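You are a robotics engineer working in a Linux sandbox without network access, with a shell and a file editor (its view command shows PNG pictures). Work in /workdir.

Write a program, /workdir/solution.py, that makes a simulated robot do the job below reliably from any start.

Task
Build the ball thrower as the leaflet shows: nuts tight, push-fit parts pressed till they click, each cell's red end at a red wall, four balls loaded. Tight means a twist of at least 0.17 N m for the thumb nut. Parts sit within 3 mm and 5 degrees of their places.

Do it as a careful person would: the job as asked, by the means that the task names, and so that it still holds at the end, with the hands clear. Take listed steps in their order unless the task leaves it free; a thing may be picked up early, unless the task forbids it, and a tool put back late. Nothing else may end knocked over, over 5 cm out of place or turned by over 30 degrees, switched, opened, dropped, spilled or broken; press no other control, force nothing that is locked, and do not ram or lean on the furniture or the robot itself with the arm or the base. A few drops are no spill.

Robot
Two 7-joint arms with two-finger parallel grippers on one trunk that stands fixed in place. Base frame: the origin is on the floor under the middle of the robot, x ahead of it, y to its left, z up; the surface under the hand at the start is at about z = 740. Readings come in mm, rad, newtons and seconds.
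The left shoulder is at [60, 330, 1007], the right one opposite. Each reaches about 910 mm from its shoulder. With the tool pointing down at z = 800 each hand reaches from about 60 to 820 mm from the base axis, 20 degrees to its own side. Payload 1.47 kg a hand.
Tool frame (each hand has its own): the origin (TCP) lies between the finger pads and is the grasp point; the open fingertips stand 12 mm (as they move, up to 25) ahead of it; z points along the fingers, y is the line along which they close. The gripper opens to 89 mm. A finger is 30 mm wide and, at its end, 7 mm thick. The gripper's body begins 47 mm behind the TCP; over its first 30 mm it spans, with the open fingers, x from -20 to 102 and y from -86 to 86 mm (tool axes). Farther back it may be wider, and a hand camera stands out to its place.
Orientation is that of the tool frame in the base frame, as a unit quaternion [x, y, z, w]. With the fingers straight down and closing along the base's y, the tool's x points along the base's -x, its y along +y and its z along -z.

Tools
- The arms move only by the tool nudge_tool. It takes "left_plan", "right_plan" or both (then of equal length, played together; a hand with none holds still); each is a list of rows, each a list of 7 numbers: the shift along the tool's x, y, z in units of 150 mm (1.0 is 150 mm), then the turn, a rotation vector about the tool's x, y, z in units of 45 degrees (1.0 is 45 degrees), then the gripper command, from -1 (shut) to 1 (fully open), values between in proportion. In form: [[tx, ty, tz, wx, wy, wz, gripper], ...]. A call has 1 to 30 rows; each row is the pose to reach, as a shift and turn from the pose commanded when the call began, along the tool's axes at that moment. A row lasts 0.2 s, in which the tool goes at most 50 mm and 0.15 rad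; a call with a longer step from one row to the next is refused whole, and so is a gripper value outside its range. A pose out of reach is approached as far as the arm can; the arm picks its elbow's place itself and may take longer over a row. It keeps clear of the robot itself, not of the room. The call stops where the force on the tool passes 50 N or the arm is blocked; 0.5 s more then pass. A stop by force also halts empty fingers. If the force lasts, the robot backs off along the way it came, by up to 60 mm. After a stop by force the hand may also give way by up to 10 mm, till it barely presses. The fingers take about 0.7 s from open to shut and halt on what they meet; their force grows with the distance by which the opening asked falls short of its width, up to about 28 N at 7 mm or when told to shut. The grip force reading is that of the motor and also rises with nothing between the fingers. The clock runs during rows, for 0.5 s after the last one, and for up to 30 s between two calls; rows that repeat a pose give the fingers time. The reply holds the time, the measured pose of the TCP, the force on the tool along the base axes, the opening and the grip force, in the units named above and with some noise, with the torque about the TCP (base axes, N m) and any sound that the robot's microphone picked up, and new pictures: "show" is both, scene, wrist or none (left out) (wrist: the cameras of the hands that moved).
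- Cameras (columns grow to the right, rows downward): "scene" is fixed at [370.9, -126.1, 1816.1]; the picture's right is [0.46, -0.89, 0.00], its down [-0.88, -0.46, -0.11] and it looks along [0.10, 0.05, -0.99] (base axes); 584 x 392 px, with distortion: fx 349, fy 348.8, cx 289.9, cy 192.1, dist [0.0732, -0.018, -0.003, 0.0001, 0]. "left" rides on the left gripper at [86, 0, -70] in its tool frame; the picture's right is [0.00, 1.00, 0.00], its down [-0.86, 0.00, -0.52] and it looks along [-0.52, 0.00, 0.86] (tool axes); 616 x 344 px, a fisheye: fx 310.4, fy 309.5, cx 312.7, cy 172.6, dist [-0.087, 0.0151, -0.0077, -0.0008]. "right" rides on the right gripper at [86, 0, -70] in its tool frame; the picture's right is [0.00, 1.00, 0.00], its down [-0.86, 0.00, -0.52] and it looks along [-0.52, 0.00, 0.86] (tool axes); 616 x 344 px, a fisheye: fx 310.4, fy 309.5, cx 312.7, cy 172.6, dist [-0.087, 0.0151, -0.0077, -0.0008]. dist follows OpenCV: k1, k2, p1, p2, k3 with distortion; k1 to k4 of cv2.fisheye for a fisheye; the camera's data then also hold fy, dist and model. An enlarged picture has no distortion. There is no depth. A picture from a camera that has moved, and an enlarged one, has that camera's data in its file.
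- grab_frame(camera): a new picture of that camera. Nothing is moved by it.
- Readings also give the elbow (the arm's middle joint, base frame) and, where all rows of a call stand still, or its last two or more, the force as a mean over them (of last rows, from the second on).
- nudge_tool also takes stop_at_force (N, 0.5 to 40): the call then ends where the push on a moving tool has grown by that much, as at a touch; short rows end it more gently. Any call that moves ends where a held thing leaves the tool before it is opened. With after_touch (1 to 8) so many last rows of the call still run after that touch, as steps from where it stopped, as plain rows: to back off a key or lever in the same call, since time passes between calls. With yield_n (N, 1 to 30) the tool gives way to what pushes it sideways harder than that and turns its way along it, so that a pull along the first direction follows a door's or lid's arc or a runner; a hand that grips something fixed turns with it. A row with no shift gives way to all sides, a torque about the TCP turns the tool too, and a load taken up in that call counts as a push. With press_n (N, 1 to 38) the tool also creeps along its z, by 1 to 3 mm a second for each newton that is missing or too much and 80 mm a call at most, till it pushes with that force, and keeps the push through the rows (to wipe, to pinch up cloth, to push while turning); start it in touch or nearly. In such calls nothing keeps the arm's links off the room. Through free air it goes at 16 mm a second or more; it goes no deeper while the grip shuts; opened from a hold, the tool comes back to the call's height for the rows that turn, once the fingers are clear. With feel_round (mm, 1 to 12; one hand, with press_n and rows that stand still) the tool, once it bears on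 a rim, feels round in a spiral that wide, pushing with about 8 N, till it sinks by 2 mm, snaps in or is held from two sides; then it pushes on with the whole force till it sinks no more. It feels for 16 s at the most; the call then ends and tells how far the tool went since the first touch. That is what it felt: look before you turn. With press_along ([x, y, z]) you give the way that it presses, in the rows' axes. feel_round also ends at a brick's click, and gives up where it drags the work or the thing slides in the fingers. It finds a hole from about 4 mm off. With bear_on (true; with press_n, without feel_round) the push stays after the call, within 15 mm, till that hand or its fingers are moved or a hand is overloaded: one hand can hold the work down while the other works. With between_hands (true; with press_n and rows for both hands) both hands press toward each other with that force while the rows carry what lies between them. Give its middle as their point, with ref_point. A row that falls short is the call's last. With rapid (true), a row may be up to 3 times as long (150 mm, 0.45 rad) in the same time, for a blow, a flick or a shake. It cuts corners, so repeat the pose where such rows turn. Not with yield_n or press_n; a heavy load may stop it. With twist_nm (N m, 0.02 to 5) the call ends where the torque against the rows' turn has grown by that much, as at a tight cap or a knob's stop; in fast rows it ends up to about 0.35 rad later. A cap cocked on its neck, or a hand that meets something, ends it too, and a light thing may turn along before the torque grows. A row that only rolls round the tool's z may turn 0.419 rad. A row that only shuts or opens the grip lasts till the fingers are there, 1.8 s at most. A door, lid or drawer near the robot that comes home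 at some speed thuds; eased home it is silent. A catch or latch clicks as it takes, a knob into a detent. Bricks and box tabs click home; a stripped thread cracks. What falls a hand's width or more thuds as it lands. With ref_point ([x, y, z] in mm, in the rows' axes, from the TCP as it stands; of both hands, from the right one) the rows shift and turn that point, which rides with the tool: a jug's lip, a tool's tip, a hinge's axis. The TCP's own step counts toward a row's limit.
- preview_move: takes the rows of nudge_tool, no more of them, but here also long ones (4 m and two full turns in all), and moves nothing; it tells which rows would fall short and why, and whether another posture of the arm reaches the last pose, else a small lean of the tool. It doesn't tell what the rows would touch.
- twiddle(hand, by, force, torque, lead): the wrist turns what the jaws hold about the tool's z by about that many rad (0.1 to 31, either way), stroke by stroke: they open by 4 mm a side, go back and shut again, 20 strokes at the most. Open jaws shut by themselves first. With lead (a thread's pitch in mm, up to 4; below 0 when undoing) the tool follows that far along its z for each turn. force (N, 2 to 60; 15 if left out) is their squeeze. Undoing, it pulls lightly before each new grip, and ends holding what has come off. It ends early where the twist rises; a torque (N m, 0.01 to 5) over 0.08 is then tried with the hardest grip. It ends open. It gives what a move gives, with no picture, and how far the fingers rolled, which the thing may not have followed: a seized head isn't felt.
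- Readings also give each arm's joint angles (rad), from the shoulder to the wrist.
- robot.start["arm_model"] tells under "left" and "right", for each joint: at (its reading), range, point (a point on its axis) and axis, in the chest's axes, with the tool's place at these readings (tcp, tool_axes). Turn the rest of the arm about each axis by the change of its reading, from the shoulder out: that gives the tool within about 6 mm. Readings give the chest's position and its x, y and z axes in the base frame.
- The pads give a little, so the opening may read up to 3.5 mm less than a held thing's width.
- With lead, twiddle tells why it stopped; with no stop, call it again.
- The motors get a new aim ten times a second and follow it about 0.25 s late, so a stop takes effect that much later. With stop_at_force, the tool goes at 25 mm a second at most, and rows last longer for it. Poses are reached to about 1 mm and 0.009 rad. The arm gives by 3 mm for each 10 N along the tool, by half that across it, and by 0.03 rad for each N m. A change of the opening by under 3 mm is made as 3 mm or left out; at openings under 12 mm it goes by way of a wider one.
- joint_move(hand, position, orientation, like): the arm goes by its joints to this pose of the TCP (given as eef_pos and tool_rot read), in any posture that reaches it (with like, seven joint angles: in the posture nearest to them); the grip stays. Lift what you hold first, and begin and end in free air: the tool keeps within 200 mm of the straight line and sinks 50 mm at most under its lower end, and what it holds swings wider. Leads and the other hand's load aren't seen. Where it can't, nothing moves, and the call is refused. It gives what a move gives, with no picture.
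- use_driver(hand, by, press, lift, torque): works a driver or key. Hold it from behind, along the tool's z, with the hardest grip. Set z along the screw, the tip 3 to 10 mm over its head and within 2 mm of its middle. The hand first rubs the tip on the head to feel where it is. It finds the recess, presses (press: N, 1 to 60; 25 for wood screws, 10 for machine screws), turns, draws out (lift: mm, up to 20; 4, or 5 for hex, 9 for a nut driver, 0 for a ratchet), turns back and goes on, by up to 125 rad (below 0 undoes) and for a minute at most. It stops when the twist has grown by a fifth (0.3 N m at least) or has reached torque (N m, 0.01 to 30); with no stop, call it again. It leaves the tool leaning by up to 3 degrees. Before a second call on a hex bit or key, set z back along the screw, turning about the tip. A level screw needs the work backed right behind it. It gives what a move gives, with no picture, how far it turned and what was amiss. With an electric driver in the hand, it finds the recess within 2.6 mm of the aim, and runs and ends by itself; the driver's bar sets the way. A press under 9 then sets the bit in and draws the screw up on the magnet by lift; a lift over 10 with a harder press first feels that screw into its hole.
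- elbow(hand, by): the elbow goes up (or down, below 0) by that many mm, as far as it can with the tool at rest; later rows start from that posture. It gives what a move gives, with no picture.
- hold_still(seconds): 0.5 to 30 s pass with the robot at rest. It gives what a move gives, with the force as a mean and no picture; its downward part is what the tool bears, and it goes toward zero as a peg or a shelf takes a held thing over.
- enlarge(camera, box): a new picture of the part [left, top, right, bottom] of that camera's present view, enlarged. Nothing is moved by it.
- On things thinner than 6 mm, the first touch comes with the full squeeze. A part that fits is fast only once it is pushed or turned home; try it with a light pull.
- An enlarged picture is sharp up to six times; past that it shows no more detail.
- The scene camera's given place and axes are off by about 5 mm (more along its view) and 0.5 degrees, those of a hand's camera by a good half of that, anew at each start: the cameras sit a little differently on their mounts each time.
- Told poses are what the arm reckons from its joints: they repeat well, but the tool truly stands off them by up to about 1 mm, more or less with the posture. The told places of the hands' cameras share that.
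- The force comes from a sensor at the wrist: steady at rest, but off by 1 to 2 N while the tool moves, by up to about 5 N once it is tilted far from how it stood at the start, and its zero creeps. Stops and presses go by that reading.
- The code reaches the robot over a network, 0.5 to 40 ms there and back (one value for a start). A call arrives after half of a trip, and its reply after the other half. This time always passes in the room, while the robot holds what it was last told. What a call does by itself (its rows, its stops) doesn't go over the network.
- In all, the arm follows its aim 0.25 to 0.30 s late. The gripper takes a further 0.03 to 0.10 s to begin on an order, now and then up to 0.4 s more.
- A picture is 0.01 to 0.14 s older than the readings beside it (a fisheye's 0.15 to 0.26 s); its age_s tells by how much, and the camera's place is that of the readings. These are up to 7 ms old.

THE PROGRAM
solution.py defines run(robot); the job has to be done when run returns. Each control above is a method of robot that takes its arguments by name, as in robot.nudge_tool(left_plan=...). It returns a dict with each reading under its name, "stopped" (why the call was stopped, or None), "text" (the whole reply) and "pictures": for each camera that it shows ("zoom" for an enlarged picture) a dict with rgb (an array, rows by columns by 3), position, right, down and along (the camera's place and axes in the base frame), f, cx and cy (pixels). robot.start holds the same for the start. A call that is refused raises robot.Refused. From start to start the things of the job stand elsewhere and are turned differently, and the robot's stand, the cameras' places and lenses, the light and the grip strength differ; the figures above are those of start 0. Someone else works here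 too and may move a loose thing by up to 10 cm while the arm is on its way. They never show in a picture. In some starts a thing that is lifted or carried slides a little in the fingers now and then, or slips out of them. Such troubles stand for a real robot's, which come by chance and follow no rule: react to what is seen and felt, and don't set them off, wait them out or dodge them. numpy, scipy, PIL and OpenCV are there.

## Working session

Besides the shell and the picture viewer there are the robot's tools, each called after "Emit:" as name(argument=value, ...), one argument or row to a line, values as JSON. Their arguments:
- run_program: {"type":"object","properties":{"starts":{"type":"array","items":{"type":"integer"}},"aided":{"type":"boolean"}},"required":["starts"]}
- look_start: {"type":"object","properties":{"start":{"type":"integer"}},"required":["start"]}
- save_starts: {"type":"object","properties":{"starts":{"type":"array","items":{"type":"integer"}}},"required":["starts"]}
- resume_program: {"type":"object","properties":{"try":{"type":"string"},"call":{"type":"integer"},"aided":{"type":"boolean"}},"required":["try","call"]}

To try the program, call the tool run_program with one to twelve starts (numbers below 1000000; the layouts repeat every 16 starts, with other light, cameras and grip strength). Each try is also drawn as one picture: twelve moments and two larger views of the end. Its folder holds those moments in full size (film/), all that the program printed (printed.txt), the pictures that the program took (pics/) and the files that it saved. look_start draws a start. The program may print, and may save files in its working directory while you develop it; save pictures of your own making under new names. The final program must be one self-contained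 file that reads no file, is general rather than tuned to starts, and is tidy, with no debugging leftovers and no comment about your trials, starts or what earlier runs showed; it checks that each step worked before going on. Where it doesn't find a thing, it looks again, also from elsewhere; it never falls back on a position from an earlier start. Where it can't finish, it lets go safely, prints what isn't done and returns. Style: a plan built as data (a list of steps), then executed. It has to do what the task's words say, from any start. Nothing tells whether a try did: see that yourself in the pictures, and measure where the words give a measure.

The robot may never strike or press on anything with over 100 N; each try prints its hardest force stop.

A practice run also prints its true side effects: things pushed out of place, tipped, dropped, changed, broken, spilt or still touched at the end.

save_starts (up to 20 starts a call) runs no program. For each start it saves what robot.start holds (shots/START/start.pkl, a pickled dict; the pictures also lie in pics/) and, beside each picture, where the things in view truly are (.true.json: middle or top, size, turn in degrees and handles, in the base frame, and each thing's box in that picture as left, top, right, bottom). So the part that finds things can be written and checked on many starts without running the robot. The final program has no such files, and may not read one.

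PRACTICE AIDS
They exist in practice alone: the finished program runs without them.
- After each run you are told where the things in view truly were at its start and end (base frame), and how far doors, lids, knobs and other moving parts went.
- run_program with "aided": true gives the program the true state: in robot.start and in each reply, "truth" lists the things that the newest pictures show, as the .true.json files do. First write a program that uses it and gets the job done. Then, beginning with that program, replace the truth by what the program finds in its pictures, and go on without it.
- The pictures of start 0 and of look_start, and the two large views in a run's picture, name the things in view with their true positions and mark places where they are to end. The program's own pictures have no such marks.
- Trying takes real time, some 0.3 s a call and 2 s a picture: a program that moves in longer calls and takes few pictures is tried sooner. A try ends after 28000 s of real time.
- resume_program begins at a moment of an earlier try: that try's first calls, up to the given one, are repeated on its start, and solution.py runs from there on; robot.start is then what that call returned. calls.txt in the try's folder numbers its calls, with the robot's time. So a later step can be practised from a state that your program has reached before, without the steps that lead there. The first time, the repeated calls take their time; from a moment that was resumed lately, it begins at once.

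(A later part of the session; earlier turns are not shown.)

```bash
cd /workdir && cat src/50_bench.py src/60_work.py dev/x_common.py dev/t10.py dev/t11.py dev/t12.py dev/core.py
```

```text
# ---------------------------------------------------------------- what is on the bench

@dataclass(eq=False)
class Thing:
    kind: Kind
    pose: Pose
    fitted: bool = False     # whether it is in its place on the base

    @property
    def solid(self):
        return self.kind.shape, self.pose

    @property
    def middle(self):
        return self.pose(self.kind.shape.middle)

    @property
    def corners(self):
        return self.pose(list(itertools.product(*zip(self.kind.shape.low, self.kind.shape.high))))


def clearance(points, solids, enough=8.0):
    """The least distance from the points to the solids."""
    least = enough
    for shape, pose in solids:
        local = pose.inverse()(points)
        near = local[((local > shape.low - least) & (local < shape.high + least)).all(1)]
        if len(near):
            least = min(least, shape.distance(near).min())
    return least


def spun(pose, degrees):
    return pose * Pose(R=turn(Z, degrees))


# ---------------------------------------------------------------- the work

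@dataclass
class Grasp:
    """hold: the tool's pose in the part's frame; the spins turn a round part's frame where it lies and where it goes."""
    cost: float
    arm: Arm = None
    hold: Pose = None
    pick_spin: float = 0
    place_spin: float = 0


class Builder:
    def __init__(self, robot):
        readings = dict(robot.start)
        self.arms = [Arm(robot, side, readings) for side in ("left", "right")]
        self.things, self.base, self.level = [], None, 740.0

    def solids(self, *but):
        return [thing.solid for thing in self.things if thing not in but]

    # ---- moving about

    def park(self, arm):
        goal = Pose(arm.shoulder + [300, -30 if arm.sign > 0 else 0, 0], down(45 * arm.sign))
        if arm.aim.gap(goal)[0] > 10:
            if arm.aim.p[2] < 950:
                arm.move(arm.aim.shifted((950 - arm.aim.p[2]) * Z))
            arm.swing(goal)

    def route(self, arm, goal, load=None):
        """Corners of a way up, over everything and down to the goal. load: a held shape and its pose in the tool's frame."""
        start, body = arm.aim, hand_shape(round(arm.opening)).points[::5]
        if load:
            body = np.vstack([body, load[1](load[0].points[::7])])
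        way = [start, *arm.sweep(start, goal)]
        count = int(max(start.gap(goal)[0] / 25, 4 * len(way)) / (len(way) - 1)) + 1
        way = [start] + [a.blend(b, (k + 1) / count) for a, b in zip(way, way[1:]) for k in range(count)]
        heights = np.array([pose.p[2] for pose in way])
        for thing in self.things:
            low, high = thing.corners.min(0), thing.corners.max(0)
            for k, pose in enumerate(way):
                points = pose(body)
                over = ((points[:, :2] > low[:2] - 25) & (points[:, :2] < high[:2] + 25)).all(1)
                if over.any():
                    heights[k] = max(heights[k], high[2] + 18 + pose.p[2] - points[over, 2].min())
        for a, b in itertools.combinations(range(len(way)), 2):
            heights[a:b + 1] = np.maximum(heights[a:b + 1], np.linspace(heights[a], heights[b], b - a + 1))
        way = [pose.shifted((height - pose.p[2]) * Z) for pose, height in zip(way, heights)]
        rise = way[:1] * 2 if heights[0] > start.p[2] + 1 else []
        fall = [way[-1], goal] if heights[-1] > goal.p[2] + 1 else []
        return rise + way[1:] + fall

    def travel(self, arm, goal, load=None, rest=2):
        self.park(self.arms[arm.sign > 0])
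        arm.go(*self.route(arm, goal, load), rest=rest)

    # ---- choosing a grasp

    def crowding(self, tool, openings, solids):
        """How tight the room is for the hand on its way down to that pose; infinite if it would touch something."""
        points = np.vstack([tool(hand_shape(round(opening)).points) for opening in openings])
        room = min(points[:, 2].min() - self.level + 3, 8)
        points = points[points[:, 2] < self.level + 250]
        room = clearance(np.vstack([points, points[::3] + 20 * Z, points[::3] + 45 * Z]), solids, room)
        return np.inf if room < 0.6 else 3 / room - 3 / 8

    def best_spin(self, arm, kind, pose, hold, rise, openings, solids, budget):
        """The cheapest way for the arm to hold a part at that pose: its cost, and the spin of the part's frame."""
        ranked = []
        for spin in np.arange(0, 360, kind.period or 15):
            tool = spun(pose, spin) * hold
            lean = angle_between(tool.R[:, 2], -Z)
            if lean < 56 and abs(tool.R[2, 1]) < 0.2:
                strain = max(arm.strain(tool), arm.strain(tool.shifted(rise * Z)))
                ranked.append((strain + lean / 15 + 5 * abs(tool.R[2, 1]), spin, tool))
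        best = (budget, None)
        for cost, spin, tool in sorted(ranked, key=lambda option: option[0]):
            if cost < best[0]:
                best = min(best, (cost + self.crowding(tool, openings, solids), spin), key=lambda option: option[0])
        return best if best[1] is not None else (np.inf, 0)

    def choose_grasp(self, part, seat, entry, arms):
        kind, best = part.kind, Grasp(np.inf)
        options = []
        for flip, pitch in itertools.product((0, 180) if kind.period == 360 else (0,), range(-180, 180, 10)):
            R = down(flip, pitch)
            lean = angle_between(seat.R @ R[:, 2], -Z)
            for (rank, depth), aside in itertools.product(enumerate(kind.depths), (0, -5, 5)):
                hold = Pose(kind.grip + R @ [aside, 0, depth - finger_reach(kind.width)], R)
                options.append((0.8 * rank + abs(aside) / 8, lean, hold))
        solids = self.solids(part)
        for cost, lean, hold in sorted(options, key=lambda option: option[0] + option[1] / 7.5):
            for arm in arms:
                if lean > 56 or cost + lean / 15 > best.cost:
                    continue
                place, place_spin = self.best_spin(arm, kind, seat, hold, entry + 15, (kind.width, kind.width + 7),
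                                                   solids, best.cost - cost)
                if place < np.inf:
                    pick, pick_spin = self.best_spin(arm, kind, part.pose, hold, 70, (kind.width, kind.width + 14),
                                                     solids, best.cost - cost - place)
                    if pick < np.inf:
                        best = Grasp(cost + place + pick, arm, hold, pick_spin, place_spin)
        return best


import pickle, time
_log=open('log.txt','w')
def print(*a): _log.write(' '.join(str(x) for x in a)+'\n'); _log.flush()
def swivel(arm):
    t=arm.pose; w=t.p-247*t.R[:,2]-arm.shoulder; e=np.array(arm.readings[arm.side+'_elbow'])-arm.shoulder
    u=unit(w); up=unit(Z-u*u[2]); side=np.cross(up,u)*arm.sign
    return np.degrees(np.arctan2(e@side,e@up))
def posture(arm): return f"{arm.side} sw {swivel(arm):.1f} el {np.array(arm.readings[arm.side+'_elbow'])} q {np.array(arm.readings[arm.side+'_joint angles'])}"
np.set_printoptions(precision=2, suppress=True, linewidth=200)
LAY=[(BASE,0,0,0,0),(PLATE,170,35,10,90),(MOTOR,-170,5,0,0),(MOTOR,-230,5,0,0),(SPACER,-170,-60,0,0),(SPACER,-225,-60,0,0),(NUT,-290,-55,0,0),(NUT,-350,-55,0,0),
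(WHEEL,245,155,0,0),(WHEEL,335,155,0,0),(CELL,330,0,9.2,0),(CELL,330,-55,9.2,0),(BOARD,255,15,0,0),(KNOB,255,77,0,0),(SERVO,245,-55,0,0),(FEEDER,-175,85,0,0),(TUBE,-85,165,0,0)]+[(BALL,x,y,20,0) for x in(-250,-320) for y in (85,155)]
def lay_out(b,O):
    b.things=[Thing(k,O*Pose((x,y,z),turn(Z,a)@(turn(Y,90) if k is CELL else np.eye(3)))) for k,x,y,z,a in LAY]; b.base=b.things[0]; b.level=O.p[2]
def rel(a,b):
    return np.r_[b.inverse()(a.p),np.degrees(Rotation.from_matrix(b.R.T@a.R).as_rotvec())]
_call=Arm.call
def _logged(self,name,**a):
    r=_call(self,name,**a)
    if name not in('grab_frame','enlarge'):
        extra={k:v for k,v in a.items() if not k.endswith('_plan') and k not in('press_along','like','position','orientation')}
        lines=[l for l in r['text'].split('\n') if not l.startswith(('left_','right_','time_s','chest')) and 'joints allow' not in l]
        if extra or r['stopped'] or VERBOSE or any('ound' in l for l in lines): print(f"   [{r['time_s']:.1f}] {name} {extra} pos {self.pose.p} F {self.force} M {np.array(r[self.side+'_moment'])} w {self.width} g {r[self.side+'_grasp_force']} |",' / '.join(lines).replace('the force on the tool changed by as much as was asked; the commanded pose now lies on the row\'s line, as far along as the tool got','touch')[:400])
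    return r
Arm.call=_logged
VERBOSE=False
def overlay(name,v,things,occ=()):
    im=(255*(v.rgb/255.)**0.65).astype(np.uint8).copy()
    for (sh,po),col in zip(things,[(0,255,255),(255,0,255),(255,255,0)]*9):
        P,T=edge_points(v,sh,po,[t for t in things if t[1] is not po]+list(occ),3000)
        for q in v.project(po(P)): cv2.circle(im,tuple((q*16).astype(int)),13,col,-1,cv2.LINE_AA,4)
    cv2.imwrite(name+'.png',im[::-1,::-1,::-1]); v.smooth={}
    pickle.dump(dict(view={k:(x if not isinstance(x,Pose) else (x.p,x.R)) for k,x in v.__dict__.items()},poses=[(p.p,p.R) for _,p in things],occ=[(p.p,p.R) for _,p in occ]),open(name+'.pk','wb'))
import base64
CALLS=[0]
_logged2=Arm.call
def _counted(self,name,**a):
    CALLS[0]+=1; return _logged2(self,name,**a)
Arm.call=_counted
KN={k.name:k for k in list(globals().values()) if isinstance(k,Kind)}
def dump_state(b,step):
    pp=lambda p:(p.p,p.R)
    S=dict(calls=CALLS[0],step=step,level=b.level,things=[(t.kind.name,pp(t.pose),t.fitted) for t in b.things],
           arms=[(pp(a.mount),pp(a.aim),a.opening) for a in b.arms])
    pickle.dump(S,open(f'state{step:02d}.pk','wb')); print(f'=== step {step} after call {CALLS[0]} t={b.arms[0].readings["time_s"]}',*[posture(a) for a in b.arms])
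def load_state(robot,blob):
    S,start=pickle.loads(base64.b64decode(blob)); start['pictures']={k:{**v,'rgb':np.zeros((344,616,3),np.uint8)} for k,v in start['pictures'].items()}
    robot.start={**start,**{k:v for k,v in robot.start.items() if k!='pictures'}}
    b=Builder(robot); b.level=S['level']; b.things=[Thing(KN[n],Pose(*p),f) for n,p,f in S['things']]; b.base=b.things[0]; CALLS[0]=S['calls']
    for a,(m,aim,o) in zip(b.arms,S['arms']): a.mount,a.aim,a.opening=Pose(*m),Pose(*aim),o
    return b,S['step']
BLOB=None
import sys,pickle,json,time
sys.path.insert(0,'/workdir/dev')
exec(open('/workdir/dev/core.py').read())
np.set_printoptions(precision=2,suppress=True,linewidth=200)
KN={'base':BASE,'plate':PLATE,'motor':MOTOR,'spacer':SPACER,'nut':NUT,'wheel':WHEEL,'cell':CELL,'board':BOARD,'knob':KNOB,'servo':SERVO,'feeder':FEEDER,'tube':TUBE,'ball':BALL}
LAY=[('base',0,0,0,0),('plate',170,35.5,10,90),('motor',-170,5.5,0,0),('motor',-230,5.5,0,0),('spacer',-170,-59,0,0),('spacer',-225,-59,0,0),('nut',-289,-54,0,0),('nut',-349,-54,0,0),
('wheel',245,155.5,0,0),('wheel',335,155.5,0,0),('cell',330,0.4,9.2,0),('cell',330,-54.6,9.2,0),('board',255,15.3,0,0),('knob',255,77.3,0,0),('servo',245,-54.6,0,0),('feeder',-175.3,84.5,0,0),('tube',-86.4,164,0,0)]+[('ball',x,y,20,0) for x in(-250,-320) for y in (85,155)]
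def truth(i):
    T={}
    for c in ['scene','left','right']:
        for t in json.load(open(f'/workdir/shots/{i%16}/pics/000_{c}.true.json'))['things']: T.setdefault(t['name'],set()).add(tuple(t['centre']))
    b=np.array(list(T['thrower base'])[0]); b[2]=748
    w=np.mean(list(T['flywheel']),0); n=np.mean(list(T['thumb nut']),0); d=w-n
    yaw=np.degrees(np.arctan2(d[1],d[0])-np.arctan2(155.5+54,290+319))
    O=Pose(b,turn(Z,yaw))
    return [(KN[n],O*Pose((x,y,z),turn(Z,a)@(turn(Y,90) if n=='cell' else np.eye(3)))) for n,x,y,z,a in LAY]
def load(f):
    j=json.load(open(f+'.json')); j['rgb']=cv2.imread(f+'.png')[...,::-1]; return j
if __name__=='__main__':
    for k in KN.values(): print(k.name,[R[2] for R in rests(k)])
    rows=[]
    for s,c in ((96,'left'),(64,'right'),(9,'right')):
        v=View(pickle.load(open(f'/workdir/shots/{s}/start.pkl','rb'))['pictures'][c]); print(v.mat)
        ims=[v.rgb[...,::-1]]+[np.repeat(((v.gain(c)+1)*127).astype(np.uint8)[...,None],3,2) for c in range(1,12)]
        rows+=[np.hstack(ims[:6]),np.hstack(ims[6:])]
    cv2.imwrite('/tmp/o.png',cv2.resize(np.vstack(rows),None,fx=.52,fy=.52,interpolation=cv2.INTER_AREA))
__name__='x'; exec(open('/workdir/dev/t10.py').read())
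def mat_outline(views,level):
    grid=np.stack([*np.meshgrid(np.arange(150,1100,5.),np.arange(-900,900,5.),indexing='ij')],-1); grid=np.dstack([grid,np.full(grid.shape[:2],level)])
    green=np.max([v.sample(v.gains,grid,MAT)*(unit(v.camera.p-grid)[...,2]>0.4) for v in views],0)>0.5
    green=cv2.morphologyEx(green.astype(np.uint8),cv2.MORPH_OPEN,np.ones((3,3)))
    n,lab,st,_=cv2.connectedComponentsWithStats(cv2.dilate(green,np.ones((5,5))))
    m=(lab==1+st[1:,4].argmax())&(green>0)
    return cv2.minAreaRect(grid[m][:,:2].astype(np.float32))
for s in [int(a) for a in sys.argv[1:]]:
    st=pickle.load(open(f'/workdir/shots/{s}/start.pkl','rb')); tr=truth(s); O=tr[0][1]
    vs=[View(st['pictures'][c]) for c in('left','right')]
    rect=mat_outline(vs,748.); c=cv2.boxPoints(rect); print(s,'mat in kit',O.inverse()(np.c_[c,np.full(4,748)])[:,:2].round().ravel())
__name__='x'; exec(open('/workdir/dev/t10.py').read())
def loadpk(f):
    d=pickle.load(open(f,'rb')); w=d['view']; pic=dict(rgb=w['rgb'],position=w['camera'][0],right=w['camera'][1][:,0],down=w['camera'][1][:,1],along=w['camera'][1][:,2],f=w['focal'][0],fy=w['focal'][1],cx=w['centre'][0],cy=w['centre'][1],model=w['model'],dist=w['dist'])
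    v=View(pic); v.told=Pose(*w['told']); return v,[Pose(*p) for p in d['poses']],[Pose(*p) for p in d['occ']]
def draw(v,things,occ=(),k=2):
    im=cv2.resize((255*(v.rgb/255.)**0.65).astype(np.uint8),None,fx=k,fy=k,interpolation=cv2.INTER_CUBIC)
    for (sh,po),col in zip(things,[(255,0,255),(0,255,255),(255,255,0)]*9):
        P,T=edge_points(v,sh,po,[t for t in things if t[1] is not po]+list(occ),3000)
        for q in v.project(po(P)): cv2.circle(im,tuple((((q+.5)*k-.5)*16).astype(int)),16,col,-1,cv2.LINE_AA,4)
    return im[::-1,::-1,::-1]
if len(sys.argv)>1 and sys.argv[1]=='cell':
    v,ps,occ=loadpk('runs/019_start48/s00b.pk'); tool=occ[0]
    guess=tool*Pose((0.38,0,19.44),tool.R.T@ps[1].R@turn(Y,1.65))
    a=draw(v,[(CELL.shape,ps[1])])[150:1000,400:850]; b=draw(v,[(CELL.shape,guess)])[150:1000,400:850]
    v,ps,occ=loadpk('runs/019_start48/s00a.pk'); c=draw(v,[(CELL.shape,ps[0])])[150:1000,350:900]
    cv2.imwrite('/tmp/o.png',np.hstack([a,b,c]))
import glob,os
for _f in sorted(glob.glob('/workdir/src/[0-9]*.py')): exec(compile(open(_f).read(),_f,'exec'))
```

```bash
cd /workdir && cat dev/x3.py dev/x5.py dev/mkresume.py dev/sh.py; ls runs shots
```

```text
P=lambda x,y,z,R=np.eye(3):Pose((x,y,z),R)
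SEATS=[(MOTOR,P(47.5,-50,18),12,0),(MOTOR,P(-47.5,-50,18),12,0),(SPACER,P(96,-50,18),47,0),(SPACER,P(-96,-50,18),47,0),(PLATE,P(0,-50,49),36,0),(NUT,P(96,-50,54),11,0),(NUT,P(-96,-50,54),11,0),
(WHEEL,P(-47.5,-50,68),17,25),(WHEEL,P(47.5,-50,68),17,25),(CELL,P(-78,16,28.7,turn(Y,90)),17,25),(CELL,P(-78,56,28.7,turn(Y,90)),17,25),(BOARD,P(78,38,18),6,25),(KNOB,P(88,38,36.5),12,20),(SERVO,P(0,61.5,35.5),16,20),(FEEDER,P(0,6,18),9,25),(TUBE,P(0,6,107.4),10,20)]+[(BALL,P(0,6,242),0,0)]*4
def pad(t,m): 
    c=t.corners; return c+m*unit(c-c.mean(0))
def upright_to(pose,seat,kind):
    if kind.period: return min((spun(seat,a) for a in range(0,360,kind.period)),key=lambda s:s.gap(pose)[1])
    rel=seat.R.T@pose.R
    return spun(seat,np.degrees(np.arctan2(rel[1,0]-rel[0,1],rel[0,0]+rel[1,1])))
def screw(b,arm,part,tag):
    global VERBOSE
    axis=arm.pose
    for n in range(10):
        arm.grip(NUT.width+9); arm.roll(arm.roll_room()[0]); arm.play([arm.aim]*2)
        v=arm.look_at(pad(part,15)); occ=[arm.fingers]+b.solids(part)
        pose,q=fit(v,NUT.shape,part.pose,(1,1,2,.5,.5,.5),occ); part.pose=pose
        inhand=arm.pose.inverse()(pose(NUT.grip))
        print('  stroke',n,'nut in base',b.base.pose.inverse()(pose.p),round(q,2),'in hand',inhand,'tcp z',arm.pose.p[2])
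        if n in(0,3): overlay(tag+f'n{n}',v,[part.solid],occ)
        arm.aim=arm.pose
        arm.move(Pose(np.r_[pose.p[:2],pose(NUT.grip)[2]+finger_reach(25)-5],down(lean_and_yaw(arm.pose.R)[1])))
        arm.grip(0); a=arm.roll_room()[1]; VERBOSE=True
        r=arm.roll(a,sink=a/6.28*1.0+(0.5 if n==0 else 0),twist_nm=0.25); print('   left',arm.roll_room()); 
        if r['stopped']:
            arm.play([arm.aim]*3); 
            for _ in range(3):
                if arm.roll_room()[1]>0.2: arm.roll(0.1,pace=0.03); 
            VERBOSE=False; break
        VERBOSE=False
def one(b,k):
    global VERBOSE
    kind,seat,entry,press=SEATS[k]; tag=f's{k:02d}'
    part=next(t for t in b.things if t.kind is kind and not t.fitted)
    g=b.choose_grasp(part,b.base.pose*seat,entry,b.arms); arm=g.arm
    part.pose=spun(part.pose,g.pick_spin); tool=part.pose*g.hold
    print(kind.name,arm.side,'cost',g.cost,'lean',angle_between(tool.R[:,2],-Z))
    arm.opening=min(kind.width+14,FULL_OPENING)
    rise=part.corners[:,2].max()+15-tool(hand_shape(round(arm.opening)).points)[:,2].min()
    if abs(arm.readings[arm.side+'_joint angles'][2])>0.45: arm.move(arm.aim.shifted(60*Z)); arm.swing(arm.aim)
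    b.travel(arm,tool.shifted(rise*Z))
    v=arm.look_at(pad(part,12)); occ=[arm.fingers]+b.solids(part)
    pose,q=fit(v,kind.shape,part.pose,(3,3,0.5,0.2,0.2,2),occ); print(' lying',rel(pose,part.pose),round(q,2)); part.pose=pose
    overlay(tag+'a',v,[part.solid],occ)
    tool=part.pose*g.hold; arm.aim=arm.pose
    arm.move(tool,pace=5,stop_at_force=6); print('  at grasp',rel(arm.pose,tool))
    arm.grip(0); held=arm.pose.inverse()*part.pose; held.p[1]=0 
    print(' width',arm.width,'F',arm.force,'held',held.p,'t',arm.readings['time_s'])
    S=spun(b.base.pose*seat,g.place_spin); b.things.remove(part)
    b.travel(arm,S.shifted((entry+9)*Z)*held.inverse(),load=(kind.shape,held)); 
    def measure(name):
        nonlocal held
        part.pose=arm.pose*held
        v=arm.look_at(np.vstack([pad(part,15),S.p+[[45,45,0],[-45,-45,0],[45,-45,0],[-45,45,0]]])); occ=[arm.fingers]+b.solids(b.base)
        base,qb=fit(v,BASE.shape,b.base.pose,(2,2,1.0,.2,.2,.5),occ+[part.solid])
        pose,q=fit(v,kind.shape,part.pose,(1.5,.5,.6,.5,1.2,.5),occ+[(BASE.shape,base)],axes=arm.pose.R)
        T=upright_to(pose,base*seat,kind)
        print(' ',name,'base',rel(base,b.base.pose),round(qb,2),'held moved',rel(pose,arm.pose*Pose(held.p,held.R)),round(q,2),'| part-seat',base.R.T@(pose.p-T.p),rel(pose,T)[3:],'w',arm.width)
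        overlay(tag+name,v,[(BASE.shape,base),(kind.shape,pose)],occ)
        held=arm.pose.inverse()*pose
        return T
    T=measure('b'); goal=T*held.inverse(); off=lambda:np.r_[b.base.pose.R.T@(arm.pose.p-goal.p),rel(arm.pose,goal)[3:]]
    arm.aim=arm.pose; arm.go(goal.shifted((entry+6)*Z),goal.shifted((entry+3)*Z),pace=3); print('  above: off',off())
    if kind is not BALL:
        arm.aim=arm.pose
        arm.move(goal.shifted((entry+1.5)*Z),goal.shifted(-2*Z),pace=3,stop_at_force=4)
        print('  after touch: off',off())
        along=list(arm.aim.R.T@-Z)
        if not press and off()[2]>(7 if kind is NUT else 3):
            arm.play([arm.aim]*8,press_n=10,press_along=along,feel_round=2); print('  after feel: off',off())
        if press:
            for f in (6,11,16,21,26,31):
                arm.heard=''
                arm.play([arm.aim]*6,press_n=f,press_along=list(arm.aim.R.T@-Z)); print('  after press: off',off())
                if 'click' in arm.heard: break
            arm.play([arm.aim]*5,press_n=1,press_along=list(arm.aim.R.T@-Z)); print('  relaxed: off',off())
        measure('c')
        if kind is NUT:
            part.pose=arm.pose*held; screw(b,arm,part,tag)
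    arm.grip(kind.width+8); here=arm.aim
    print('  opened: off',off()); arm.move(here.shifted(35*Z),pace=15,rest=2)
    part.pose=T; part.fitted=True
    if kind is not BALL:
        b.things.append(part)
        v=arm.look_at(np.vstack([pad(part,15),S.p+[[45,45,0],[-45,-45,0],[45,-45,0],[-45,45,0]]])); occ=[arm.fingers]+b.solids(b.base,part)
        base,qb=fit(v,BASE.shape,b.base.pose,(2,2,1.0,.2,.2,.5),occ+[part.solid]); T=upright_to(T,base*seat,kind)
        pose,q=fit(v,kind.shape,T,(.5,.5,3,1,1,1),occ+[(BASE.shape,base)],reach=6)
        print('  final base',rel(base,b.base.pose),round(qb,2),'part-seat',base.R.T@(pose.p-T.p),rel(pose,T)[3:],round(q,2))
        overlay(tag+'d',v,[(BASE.shape,base),(kind.shape,pose)],occ)
        part.pose=b.base.pose*base.inverse()*pose
        if qb>0.35:
            new=Pose(np.r_[base.p[:2],b.base.pose.p[2]],turn(Z,base.heading)); mv=new*b.base.pose.inverse()
            for t in b.things:
                if t.fitted or t is b.base: t.pose=mv*t.pose
    else:
        overlay(tag+'d',arm.look(),[])
def run(robot):
    if BLOB: b,first=load_state(robot,BLOB)
    else:
        b=Builder(robot); lay_out(b,Pose((513.66,-47.26,748),turn(Z,-88.33))); first=0
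        for a in b.arms: print(a.calibrate(a.lens),a.mount.p)
    for a in b.arms: b.park(a)
    for k in range(first,LAST):
        dump_state(b,k); t=time.time(); one(b,k); print('  real',round(time.time()-t))
    dump_state(b,LAST)
LAST=20
import os
P=lambda x,y,z,R=np.eye(3):Pose((x,y,z),R)
SEATS=[(CELL,P(-78,16,29,turn(Y,90)),17,25),(CELL,P(-78,56,29,turn(Y,90)),17,25),(BOARD,P(78,38,18),6,25),(KNOB,P(88,38,36.5),12,20),(SERVO,P(0,61.5,43),9,20),(FEEDER,P(0,6,18),9,25),(TUBE,P(0,6,107.4),10,20)]+[(BALL,P(0,6,236),0,0)]*2
def pad(t,m): 
    c=t.corners; return c+m*unit(c-c.mean(0))
def upright_to(pose,seat,kind):
    if kind.period: return min((spun(seat,a) for a in range(0,360,kind.period)),key=lambda s:s.gap(pose)[1])
    rel=seat.R.T@pose.R
    return spun(seat,np.degrees(np.arctan2(rel[1,0]-rel[0,1],rel[0,0]+rel[1,1])))
def one(b,k,V):
    global VERBOSE
    kind,seat,entry,press=SEATS[k]; tag=f's{k:02d}'
    part=next(t for t in b.things if t.kind is kind and not t.fitted)
    g=b.choose_grasp(part,b.base.pose*seat,entry,b.arms); arm=g.arm
    part.pose=spun(part.pose,g.pick_spin); tool=part.pose*g.hold
    print(kind.name,arm.side,'cost',g.cost,'lean',angle_between(tool.R[:,2],-Z))
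    arm.opening=min(kind.width+14,FULL_OPENING)
    rise=part.corners[:,2].max()+15-tool(hand_shape(round(arm.opening)).points)[:,2].min()
    if abs(arm.readings[arm.side+'_joint angles'][2])>0.45: arm.move(arm.aim.shifted(60*Z)); arm.swing(arm.aim)
    b.travel(arm,tool.shifted(rise*Z))
    v=arm.look_at(pad(part,12)); occ=[arm.fingers]+b.solids(part)
    pose,q=fit(v,kind.shape,part.pose,(3,3,0.5,0.2,0.2,2),occ); print(' lying',rel(pose,part.pose),round(q,2)); part.pose=pose
    overlay(tag+'a',v,[part.solid],occ)
    if q<0.3: print('MISSING'); b.things.remove(part); return
    tool=part.pose*g.hold; arm.aim=arm.pose
    arm.move(tool,pace=5,stop_at_force=6)
    arm.grip(0); held=arm.pose.inverse()*part.pose; held.p[1]=0 
    print(' width',arm.width,'F',arm.force,'held',held.p,'t',arm.readings['time_s'])
    S=spun(b.base.pose*seat,g.place_spin); b.things.remove(part)
    try: b.travel(arm,S.shifted((entry+9)*Z)*held.inverse(),load=(kind.shape,held)); 
    except Trouble as e:
        print('TROUBLE',e); overlay(tag+'x',arm.look(),[]); return
    def measure(name):
        nonlocal held
        part.pose=arm.pose*held
        v=arm.look_at(np.vstack([pad(part,15),S.p+[[45,45,0],[-45,-45,0],[45,-45,0],[-45,45,0]]])); occ=[arm.fingers]+b.solids(b.base)
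        base,qb=fit(v,BASE.shape,b.base.pose,(2,2,1.0,.2,.2,.5),occ+[part.solid])
        pose,q=fit(v,kind.shape,part.pose,(1.5,.5,1,.5,2,.5),occ+[(BASE.shape,base)],axes=arm.pose.R)
        T=upright_to(pose,base*seat,kind)
        print(' ',name,'base',rel(base,b.base.pose),round(qb,2),'held moved',rel(arm.pose*Pose((arm.pose.inverse()*pose).p),arm.pose*Pose(held.p))[:3],round(q,2),'| part-seat',base.R.T@(pose.p-T.p),rel(pose,T)[3:],'w',arm.width)
        overlay(tag+name,v,[(BASE.shape,base),(kind.shape,pose)],occ)
        held=arm.pose.inverse()*pose
        return T
    T=measure('b'); goal=T*held.inverse(); off=lambda:np.r_[b.base.pose.R.T@(arm.pose.p-goal.p),rel(arm.pose,goal)[3:]]
    out=unit((goal.p-arm.shoulder)*[1,1,0]); err=out*0.7*(1 if V>=3 else 0); aimed=goal.shifted(err)
    if kind is CELL:
        sgn=-1 if k==0 else 1; ax=T.R[:,2]*sgn; corner=T.p+ax*32-5*Z; about=np.cross(Z,ax)
        tilt=lambda p,up,back:p.changed(np.r_[up*Z-back*ax,about*np.radians(9)],corner)
        arm.aim=arm.pose; arm.go(tilt(goal,entry+3,3),pace=3); arm.aim=arm.pose
        arm.move(tilt(goal,entry-5,3),pace=3,stop_at_force=3); print('  tilted in: off',rel(arm.pose,tilt(goal,entry-5,0)))
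        arm.aim=arm.pose; VERBOSE=True
        arm.move(tilt(goal,entry-5,-4),pace=0.5,stop_at_force=2); slid=(arm.pose.p-tilt(goal,entry-5,0).p)@ax; print('  slid to',slid,'sgn',sgn); VERBOSE=False
        overlay(tag+'t',arm.look_at(pad(part,15)),[])
        aimed=goal.shifted((slid-0.4)*ax); arm.aim=arm.pose
        arm.move(aimed.shifted((entry-5)*Z),pace=1,stop_at_force=4); print('  levelled: off',off())
        arm.aim=arm.pose; arm.move(aimed.shifted(-2*Z),pace=2,stop_at_force=4)
    else:
        arm.aim=arm.pose; arm.go(aimed.shifted((entry+6)*Z),aimed.shifted((entry+3)*Z),pace=3); print('  above: off',off())
        if kind is not BALL:
            arm.aim=arm.pose
            arm.move(aimed.shifted((entry+1.5)*Z),aimed.shifted(-3*Z),pace=2,stop_at_force=4)
    if kind is not BALL:
        print('  after touch: off',off())
        along=lambda:list(arm.aim.R.T@-Z); arm.heard=''
        if V%3==0:
            for f in (7,12,15,18,21,24):
                arm.play([arm.aim]*7,press_n=f,press_along=along(),yield_n=1.5); print('  after press: off',off())
                if 'snap' in arm.heard: break
        if V%3==1:
            for f in (22,22):
                arm.play([arm.aim]*8,press_n=f,press_along=along(),feel_round=2); print('  after feel: off',off())
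                if 'snap' in arm.heard: break
        if V%3==2:
            VERBOSE=True
            for f in (5,8,8,11,13,15,17,19,21,23,24,24,24):
                F=arm.force; more=f-F[2]; d=0.12*F*[1,1,0]-(0.28*Z+0.07*out)*more
                arm.play([arm.aim.shifted(d)]); print('  after step: off',off())
                if 'snap' in arm.heard: break
            VERBOSE=False
        snapped='snap' in arm.heard
        arm.play([arm.aim]*5,press_n=1,press_along=along()); print('  relaxed: off',off(),'SNAPPED' if snapped else 'NO SNAP')
        measure('c')
    arm.grip(kind.width+8); here=arm.aim
    arm.move(here.shifted(35*Z),pace=15,rest=2)
    part.pose=T; part.fitted=True
    if kind is not BALL:
        b.things.append(part)
        v=arm.look_at(np.vstack([pad(part,15),S.p+[[45,45,0],[-45,-45,0],[45,-45,0],[-45,45,0]]])); occ=[arm.fingers]+b.solids(b.base,part)
        base,qb=fit(v,BASE.shape,b.base.pose,(2,2,1.0,.2,.2,.5),occ+[part.solid]); T=upright_to(T,base*seat,kind)
        pose,q=fit(v,kind.shape,T,(.5,.5,3,1,1,1),occ+[(BASE.shape,base)],reach=6)
        print('  final base',rel(base,b.base.pose),round(qb,2),'part-seat',base.R.T@(pose.p-T.p),rel(pose,T)[3:],round(q,2))
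        overlay(tag+'d',v,[(BASE.shape,base),(kind.shape,pose)],occ)
        part.pose=b.base.pose*base.inverse()*pose
        if qb>0.35:
            new=Pose(np.r_[base.p[:2],b.base.pose.p[2]],turn(Z,base.heading)); mv=new*b.base.pose.inverse()
            for t in b.things:
                if t.fitted or t is b.base: t.pose=mv*t.pose
    else:
        overlay(tag+'d',arm.look(),[])
def run(robot):
    b=Builder(robot); lay_out(b,Pose((513.66,-47.26,748),turn(Z,-88.33))); first=0
    V=int(np.argmin(np.linalg.norm(np.array([[372.9,118.9,1071.9],[364.8,141.5,1086.8],[418.1,198.9,1075.0],[445.9,122.8,1051.3],[443.6,132.4,998.5],[375.3,111.3,1076.2]])-b.arms[0].pose.p,axis=1)))
    print('cwd',os.getcwd(),'V',V)
    for a in b.arms: print(a.calibrate(a.lens),a.mount.p)
    for a in b.arms: b.park(a)
    for k in range(first,len(SEATS)):
        dump_state(b,k); t=time.time(); one(b,k,V); print('  real',round(time.time()-t))
    for a in b.arms: b.park(a)
import sys,pickle,base64,glob
run,step=sys.argv[1],int(sys.argv[2])
S=pickle.load(open(f'/workdir/runs/{run}/state{step:02d}.pk','rb')); st=pickle.load(open('/workdir/shots/0/start.pkl','rb'))
st=dict(arm_model=st['arm_model'],pictures={k:{a:b for a,b in v.items() if a!='rgb'} for k,v in st['pictures'].items()},**{'chest position':st['chest position']})
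open('/workdir/dev/x_blob.py','w').write('BLOB=%r\n'%base64.b64encode(pickle.dumps((S,st))))
print('resume',run,'call',S['calls'])
import sys,numpy as np
from PIL import Image,ImageDraw
cols=int(sys.argv[1]); size=int(sys.argv[2]); ims=[]
for f in sys.argv[3:]:
    im=Image.open(f).convert('RGB'); im.thumbnail((size,size)); c=Image.new('RGB',(size,im.size[1])); c.paste(im); ImageDraw.Draw(c).text((4,4),f[-22:],fill=(255,255,0)); ims.append(np.array(c))
h=max(i.shape[0] for i in ims); ims=[np.pad(i,((0,h-i.shape[0]),(0,0),(0,0))) for i in ims]; ims+=[np.zeros_like(ims[0])]*(-len(ims)%cols)
Image.fromarray(np.vstack([np.hstack(ims[i:i+cols]) for i in range(0,len(ims),cols)])).save('/tmp/o.png')
runs:
002_start0
003_start0
004_start0
005_start0
006_start0
007_start0
008_start0
009_start0
010_start0
011_start0
012_start0
013_start16
014_start0
014_start1
014_start2
014_start3
015_start16
016_start16
017_start16
019_start112
019_start32
019_start48
019_start64
019_start80
019_start96

shots:
0
1
10
11
112
12
128
13
14
144
15
16
160
2
3
32
4
48
5
6
64
7
8
80
9
96
```

View /workdir/start0/pics/000_scene.png

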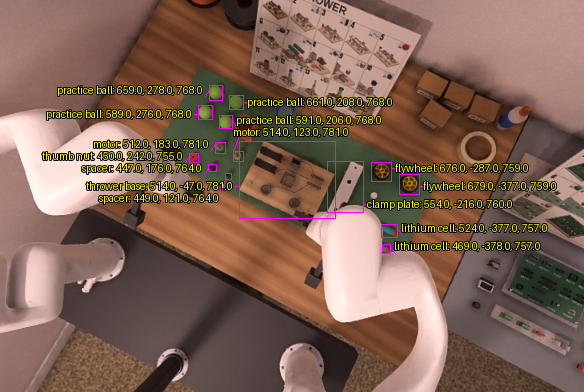

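```bash
cd /workdir && python3 dev/sh.py 3 616 shots/0/pics/000_{left,right,scene}.png shots/5/pics/000_{left,right,scene}.png shots/13/pics/000_{left,right,scene}.png; ls runs/019_start48 runs/019_start48/pics | head -120; cat runs/019_start48/log.txt | head -60 | cut -c1-260
```

```text
runs/019_start48:
calls.txt
film
film.png
log.txt
pics
printed.txt
s00a.pk
s00a.png
s00b.pk
s00b.png
s00c.pk
s00c.png
s00d.pk
s00d.png
s00t.pk
s00t.png
s01a.pk
s01a.png
s01b.pk
s01b.png
s01c.pk
s01c.png
s01d.pk
s01d.png
s01t.pk
s01t.png
s02a.pk
s02a.png
s02b.pk
s02b.png
s02c.pk
s02c.png
s02d.pk
s02d.png
s03a.pk
s03a.png
s03b.pk
s03b.png
s03c.pk
s03c.png
s03d.pk
s03d.png
s04a.pk
s04a.png
s04b.pk
s04b.png
s04c.pk
s04c.png
s04d.pk
s04d.png
s05a.pk
s05a.png
s05b.pk
s05b.png
s05c.pk
s05c.png
s05d.pk
s05d.png
s06a.pk
s06a.png
s06b.pk
s06b.png
s06c.pk
s06c.png
s06d.pk
s06d.png
s07a.pk
s07a.png
s07b.pk
s07b.png
s07d.pk
s07d.png
s08a.pk
s08a.png
s08b.pk
s08b.png
s08d.pk
s08d.png
solution.py
state00.pk
state01.pk
state02.pk
state03.pk
state04.pk
state05.pk
state06.pk
state07.pk
state08.pk

runs/019_start48/pics:
000_left.json
000_left.png
000_right.json
000_right.png
000_scene.json
000_scene.png
005_zoom.json
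005_zoom.png
010_zoom.json
010_zoom.png
014_zoom.json
014_zoom.png
021_zoom.json
021_zoom.png
024_zoom.json
024_zoom.png
027_zoom.json
027_zoom.png
032_zoom.json
032_zoom.png
037_zoom.json
037_zoom.png
043_zoom.json
043_zoom.png
046_zoom.json
046_zoom.png
049_zoom.json
049_zoom.png
054_zoom.json
cwd /workdir/runs/019_start48 V 1
True [-0.56 -2.83  4.  ]
True [ 1.66 -0.22  4.78]
   [1.9] joint_move {'hand': 'left'} pos [ 359.8  300.3 1006.9] F [ 0.   0.1 -0.1] M [ 0.01  0.   -0.01] w 89.0 g 0.0 | 
   [4.2] joint_move {'hand': 'right'} pos [ 360.4 -330.7 1007. ] F [-0.3  0.  -0.2] M [ 0.01 -0.05  0.01] w 89.0 g 0.1 | 
=== step 0 after call 2 t=4.2 left sw 0.5 el [ -65.   344.8 1276.9] q [ 0.12 -0.61 -0.01  2.47 -0.01  1.28 -2.25] right sw 0.8 el [ -65.1 -333.9 1277. ] q [ 0.02 -0.61 -0.02  2.47 -0.01  1.29 -2.35]
cell right cost 3.9493000450620546 lean 0.00011459665254114654
 lying [ 0.74  0.27 -1.59 -0.11 -0.41  0.  ] 0.76
   [10.5] nudge_tool {'stop_at_force': 6} pos [ 522.6 -375.5  775.6] F [ 0.1  0.2 -0.1] M [-0.02  0.02  0.01] w 32.6 g 0.1 | 
 width 18.2 F [0.2 0.2 0. ] held [ 0.38  0.   19.44] t 11.6
  b base [-1.03 -0.03  0.29  0.05 -0.17  0.04] 0.52 held moved [-2.08 -0.11  2.24] 0.46 | part-seat [ 3.15  0.13 23.93] [ 0.42 -1.65 -0.  ] w 18.2
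   [19.4] nudge_tool {'stop_at_force': 3} pos [527.   34.7 815.5] F [-0.1  0.  -0.3] M [ 0.   -0.01  0.02] w 18.2 g 27.7 | 
  tilted in: off [-3.12 -0.29  0.21 -0.01  0.3  -0.06]
   [22.0] nudge_tool {'stop_at_force': 2} pos [527.7  38.1 816.2] F [ 0.  -1.  -0.2] M [0.07 0.   0.01] w 18.2 g 27.3 | stopped in row 10 (right hand): touch
  slid to 0.24996951876215984 sgn -1
   [24.2] nudge_tool {'stop_at_force': 4} pos [526.3  32.9 810.6] F [ 0.2 -1.1  0.1] M [ 0.04 -0.05 -0.01] w 18.2 g 26.9 | 
  levelled: off [ 0.33 -1.02 11.8  -0.03 -0.19  0.1 ]
   [25.4] nudge_tool {'stop_at_force': 4} pos [528.   32.6 809.6] F [-0.2 -1.3  0.9] M [ 0.02 -0.06 -0.01] w 18.2 g 27.2 | stopped in row 3 (right hand): touch
  after touch: off [ 0.67  0.67 10.8  -0.11 -0.27  0.1 ]
   [28.3] nudge_tool {'press_n': 22, 'feel_round': 2} pos [527.2  32.2 795.7] F [ 0.6 -0.4 -0.3] M [-0.01  0.02  0.02] w 18.2 g 26.9 | the right tool went since the first touch: [-0.9, 0.1, -13.2] / heard: snap / stopped in row 8 (right hand): it sank and bear
  after feel: off [ 1.05 -0.14 -3.1  -0.09 -1.08 -0.06]
   [29.8] nudge_tool {'press_n': 1} pos [527.2  32.2 795.7] F [-0.7 -0.6  2.3] M [-0.05  0.    0.  ] w 18.2 g 26.9 | 
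  relaxed: off [ 1.05 -0.14 -3.1  -0.09 -1.08  0.1 ] SNAPPED
  c base [-1.29 -0.49 -0.    0.04 -0.19  0.08] 0.43 held moved [-0.73 -0.45 -0.03] 0.58 | part-seat [ 2.46 -0.05 -2.74] [-0.43 -2.32  0.  ] w 18.2
  final base [-1.11 -0.43 -0.08  0.02 -0.23  0.08] 0.55 part-seat [-0.4   0.22 -0.01] [-0.14  0.06 -0.  ] 0.89
  real 35
=== step 1 after call 20 t=32.5 left sw 0.5 el [ -65.   344.8 1276.9] q [ 0.12 -0.61 -0.01  2.47 -0.01  1.28 -2.25] right sw 8.2 el [ 234.1 -232.2 1228.2] q [ 0.45  0.56  0.25  1.7  -0.15  0.89 -0.85]
cell right cost 3.860968404777105 lean 0.00011459665254114654
 lying [ 0.81  0.43 -1.33 -0.1  -0.35  0.  ] 0.73
   [40.1] nudge_tool {'stop_at_force': 6} pos [ 469.4 -377.3  774.8] F [0.1 0.  0. ] M [0.01 0.02 0.02] w 32.0 g 0.0 | 
 width 18.2 F [ 0.3 -0.3 -0.2] held [ 0.16  0.   18.41] t 41.1
  b base [-0.31  0.18  0.61  0.33 -0.19  0.01] 0.45 held moved [-2.05 -0.47  1.91] 0.5 | part-seat [ 1.59 -1.39 21.63] [-0.13 -1.65  0.  ] w 18.2
   [48.3] nudge_tool {'stop_at_force': 3} pos [566.6  33.9 814. ] F [-0.3  0.5 -0.4] M [-0.08 -0.05  0.  ] w 18.2 g 27.0 | 
  tilted in: off [ 2.59 -0.66  1.44  0.07  0.15 -0.13]
   [51.6] nudge_tool {'stop_at_force': 2} pos [568.   27.8 815.2] F [-0.4  0.1  0. ] M [-0.02 -0.05  0.  ] w 18.2 g 26.9 | 
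  slid to 3.339355294883404 sgn 1
   [53.8] nudge_tool {'stop_at_force': 4} pos [567.7  32.2 810.6] F [0.6 1.8 0.4] M [0.01 0.01 0.02] w 18.2 g 27.0 | 
  levelled: off [ 3.29  0.4  12.57 -0.11 -0.11  0.03]
   [54.9] nudge_tool {'stop_at_force': 4} pos [567.6  32.3 810. ] F [ 0.   0.1 -0.6] M [-0.01  0.    0.01] w 18.2 g 27.3 | stopped in row 3 (right hand): touch
  after touch: off [ 3.19  0.31 11.97  0.05 -0.11  0.03]
   [61.3] nudge_tool {'press_n': 22, 'feel_round': 2} pos [567.4  33.1 794.6] F [-0.1  0.6  1.3] M [-0.04  0.04  0.03] w 17.9 g 26.4 | the right tool went since the first touch: [-0.2, 0.3, -6.3] / heard: snap / stopped in row 8 (right hand): it sank and bears
  after feel: off [ 2.38  0.13 -3.43 -0.42 -0.93  0.27]
   [62.9] nudge_tool {'press_n': 1} pos [567.4  33.1 794.6] F [ 0.  -0.2  0.4] M [-0.04  0.03  0.01] w 17.9 g 26.8 | 
  relaxed: off [ 2.38  0.13 -3.43 -0.42 -0.93  0.27] SNAPPED
  c base [ 0.2   0.03  0.05  0.2  -0.22 -0.17] 0.44 held moved [-0.62 -0.24  0.23] 0.57 | part-seat [ 2.64 -0.15 -2.92] [ 0.24 -2.24  0.  ] w 17.9
  final base [ 0.66 -0.08 -0.2   0.16 -0.26 -0.17] 0.52 part-seat [-0.29  0.16 -0.24] [ 0.52  0.02 -0.  ] 0.86
  real 43
=== step 2 after call 38 t=65.5 left sw 0.5 el [ -65.   344.8 1276.9] q [ 0.12 -0.61 -0.01  2.47 -0.01  1.28 -2.25] right sw 9.9 el [ 257.  -225.8 1203.9] q [ 0.43  0.67  0.25  1.52 -0.19  0.97 -0.86]
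control board right cost 4.60247449201729 lean 0.00011459665254114654
 lying [ 0.19  0.04 -0.16  0.13 -0.31  0.15] 0.55
   [73.4] nudge_tool {'stop_at_force': 6} pos [ 536.5 -301.6  779.4] F [-0.4 -0.5  0.3] M [ 0.07 -0.05  0.02] w 44.2 g 0.0 | 
 width 30.1 F [ 0.1 -0.3  0.2] held [-0.11  0.   31.46] t 74.3
  b base [-0.45  0.72 -0.89  0.06 -0.   -0.39] 0.84 held moved [ 0.58 -0.69  0.53] 0.47 | part-seat [ 0.23 -0.67 14.35] [-0.27  1.45 -0.34] w 30.1
  above: off [-0.53  0.6   9.25 -0.13  0.07 -0.48]
   [80.5] nudge_tool {'stop_at_force': 4} pos [ 553.9 -123.5  802.3] F [ 0.  -0.6  0. ] M [0.06 0.   0.01] w 30.1 g 26.6 | stopped in row 5 (right hand): touch
  after touch: off [ 0.45 -0.13  5.15 -0.12  0.06  0.01]
   [85.5] nudge_tool {'press_n': 22, 'feel_round': 2} pos [ 553.5 -124.5  797.2] F [ 0.4 -0.2  0.3] M [0.1  0.03 0.  ] w 30.1 g 26.9 | the right tool went since the first touch: [-0.8, -0.8, -5.0] / heard: snap / stopped in row 8 (right hand): it sank and bear
  after feel: off [ 1.43 -0.55  0.05  0.02  0.88 -0.31]
   [87.0] nudge_tool {'press_n': 1} pos [ 553.5 -124.5  797.2] F [-0.6 -0.8  2.3] M [0.09 0.02 0.01] w 30.1 g 26.8 | 
  relaxed: off [ 1.43 -0.55  0.05  0.02  0.88 -0.31] SNAPPED
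```

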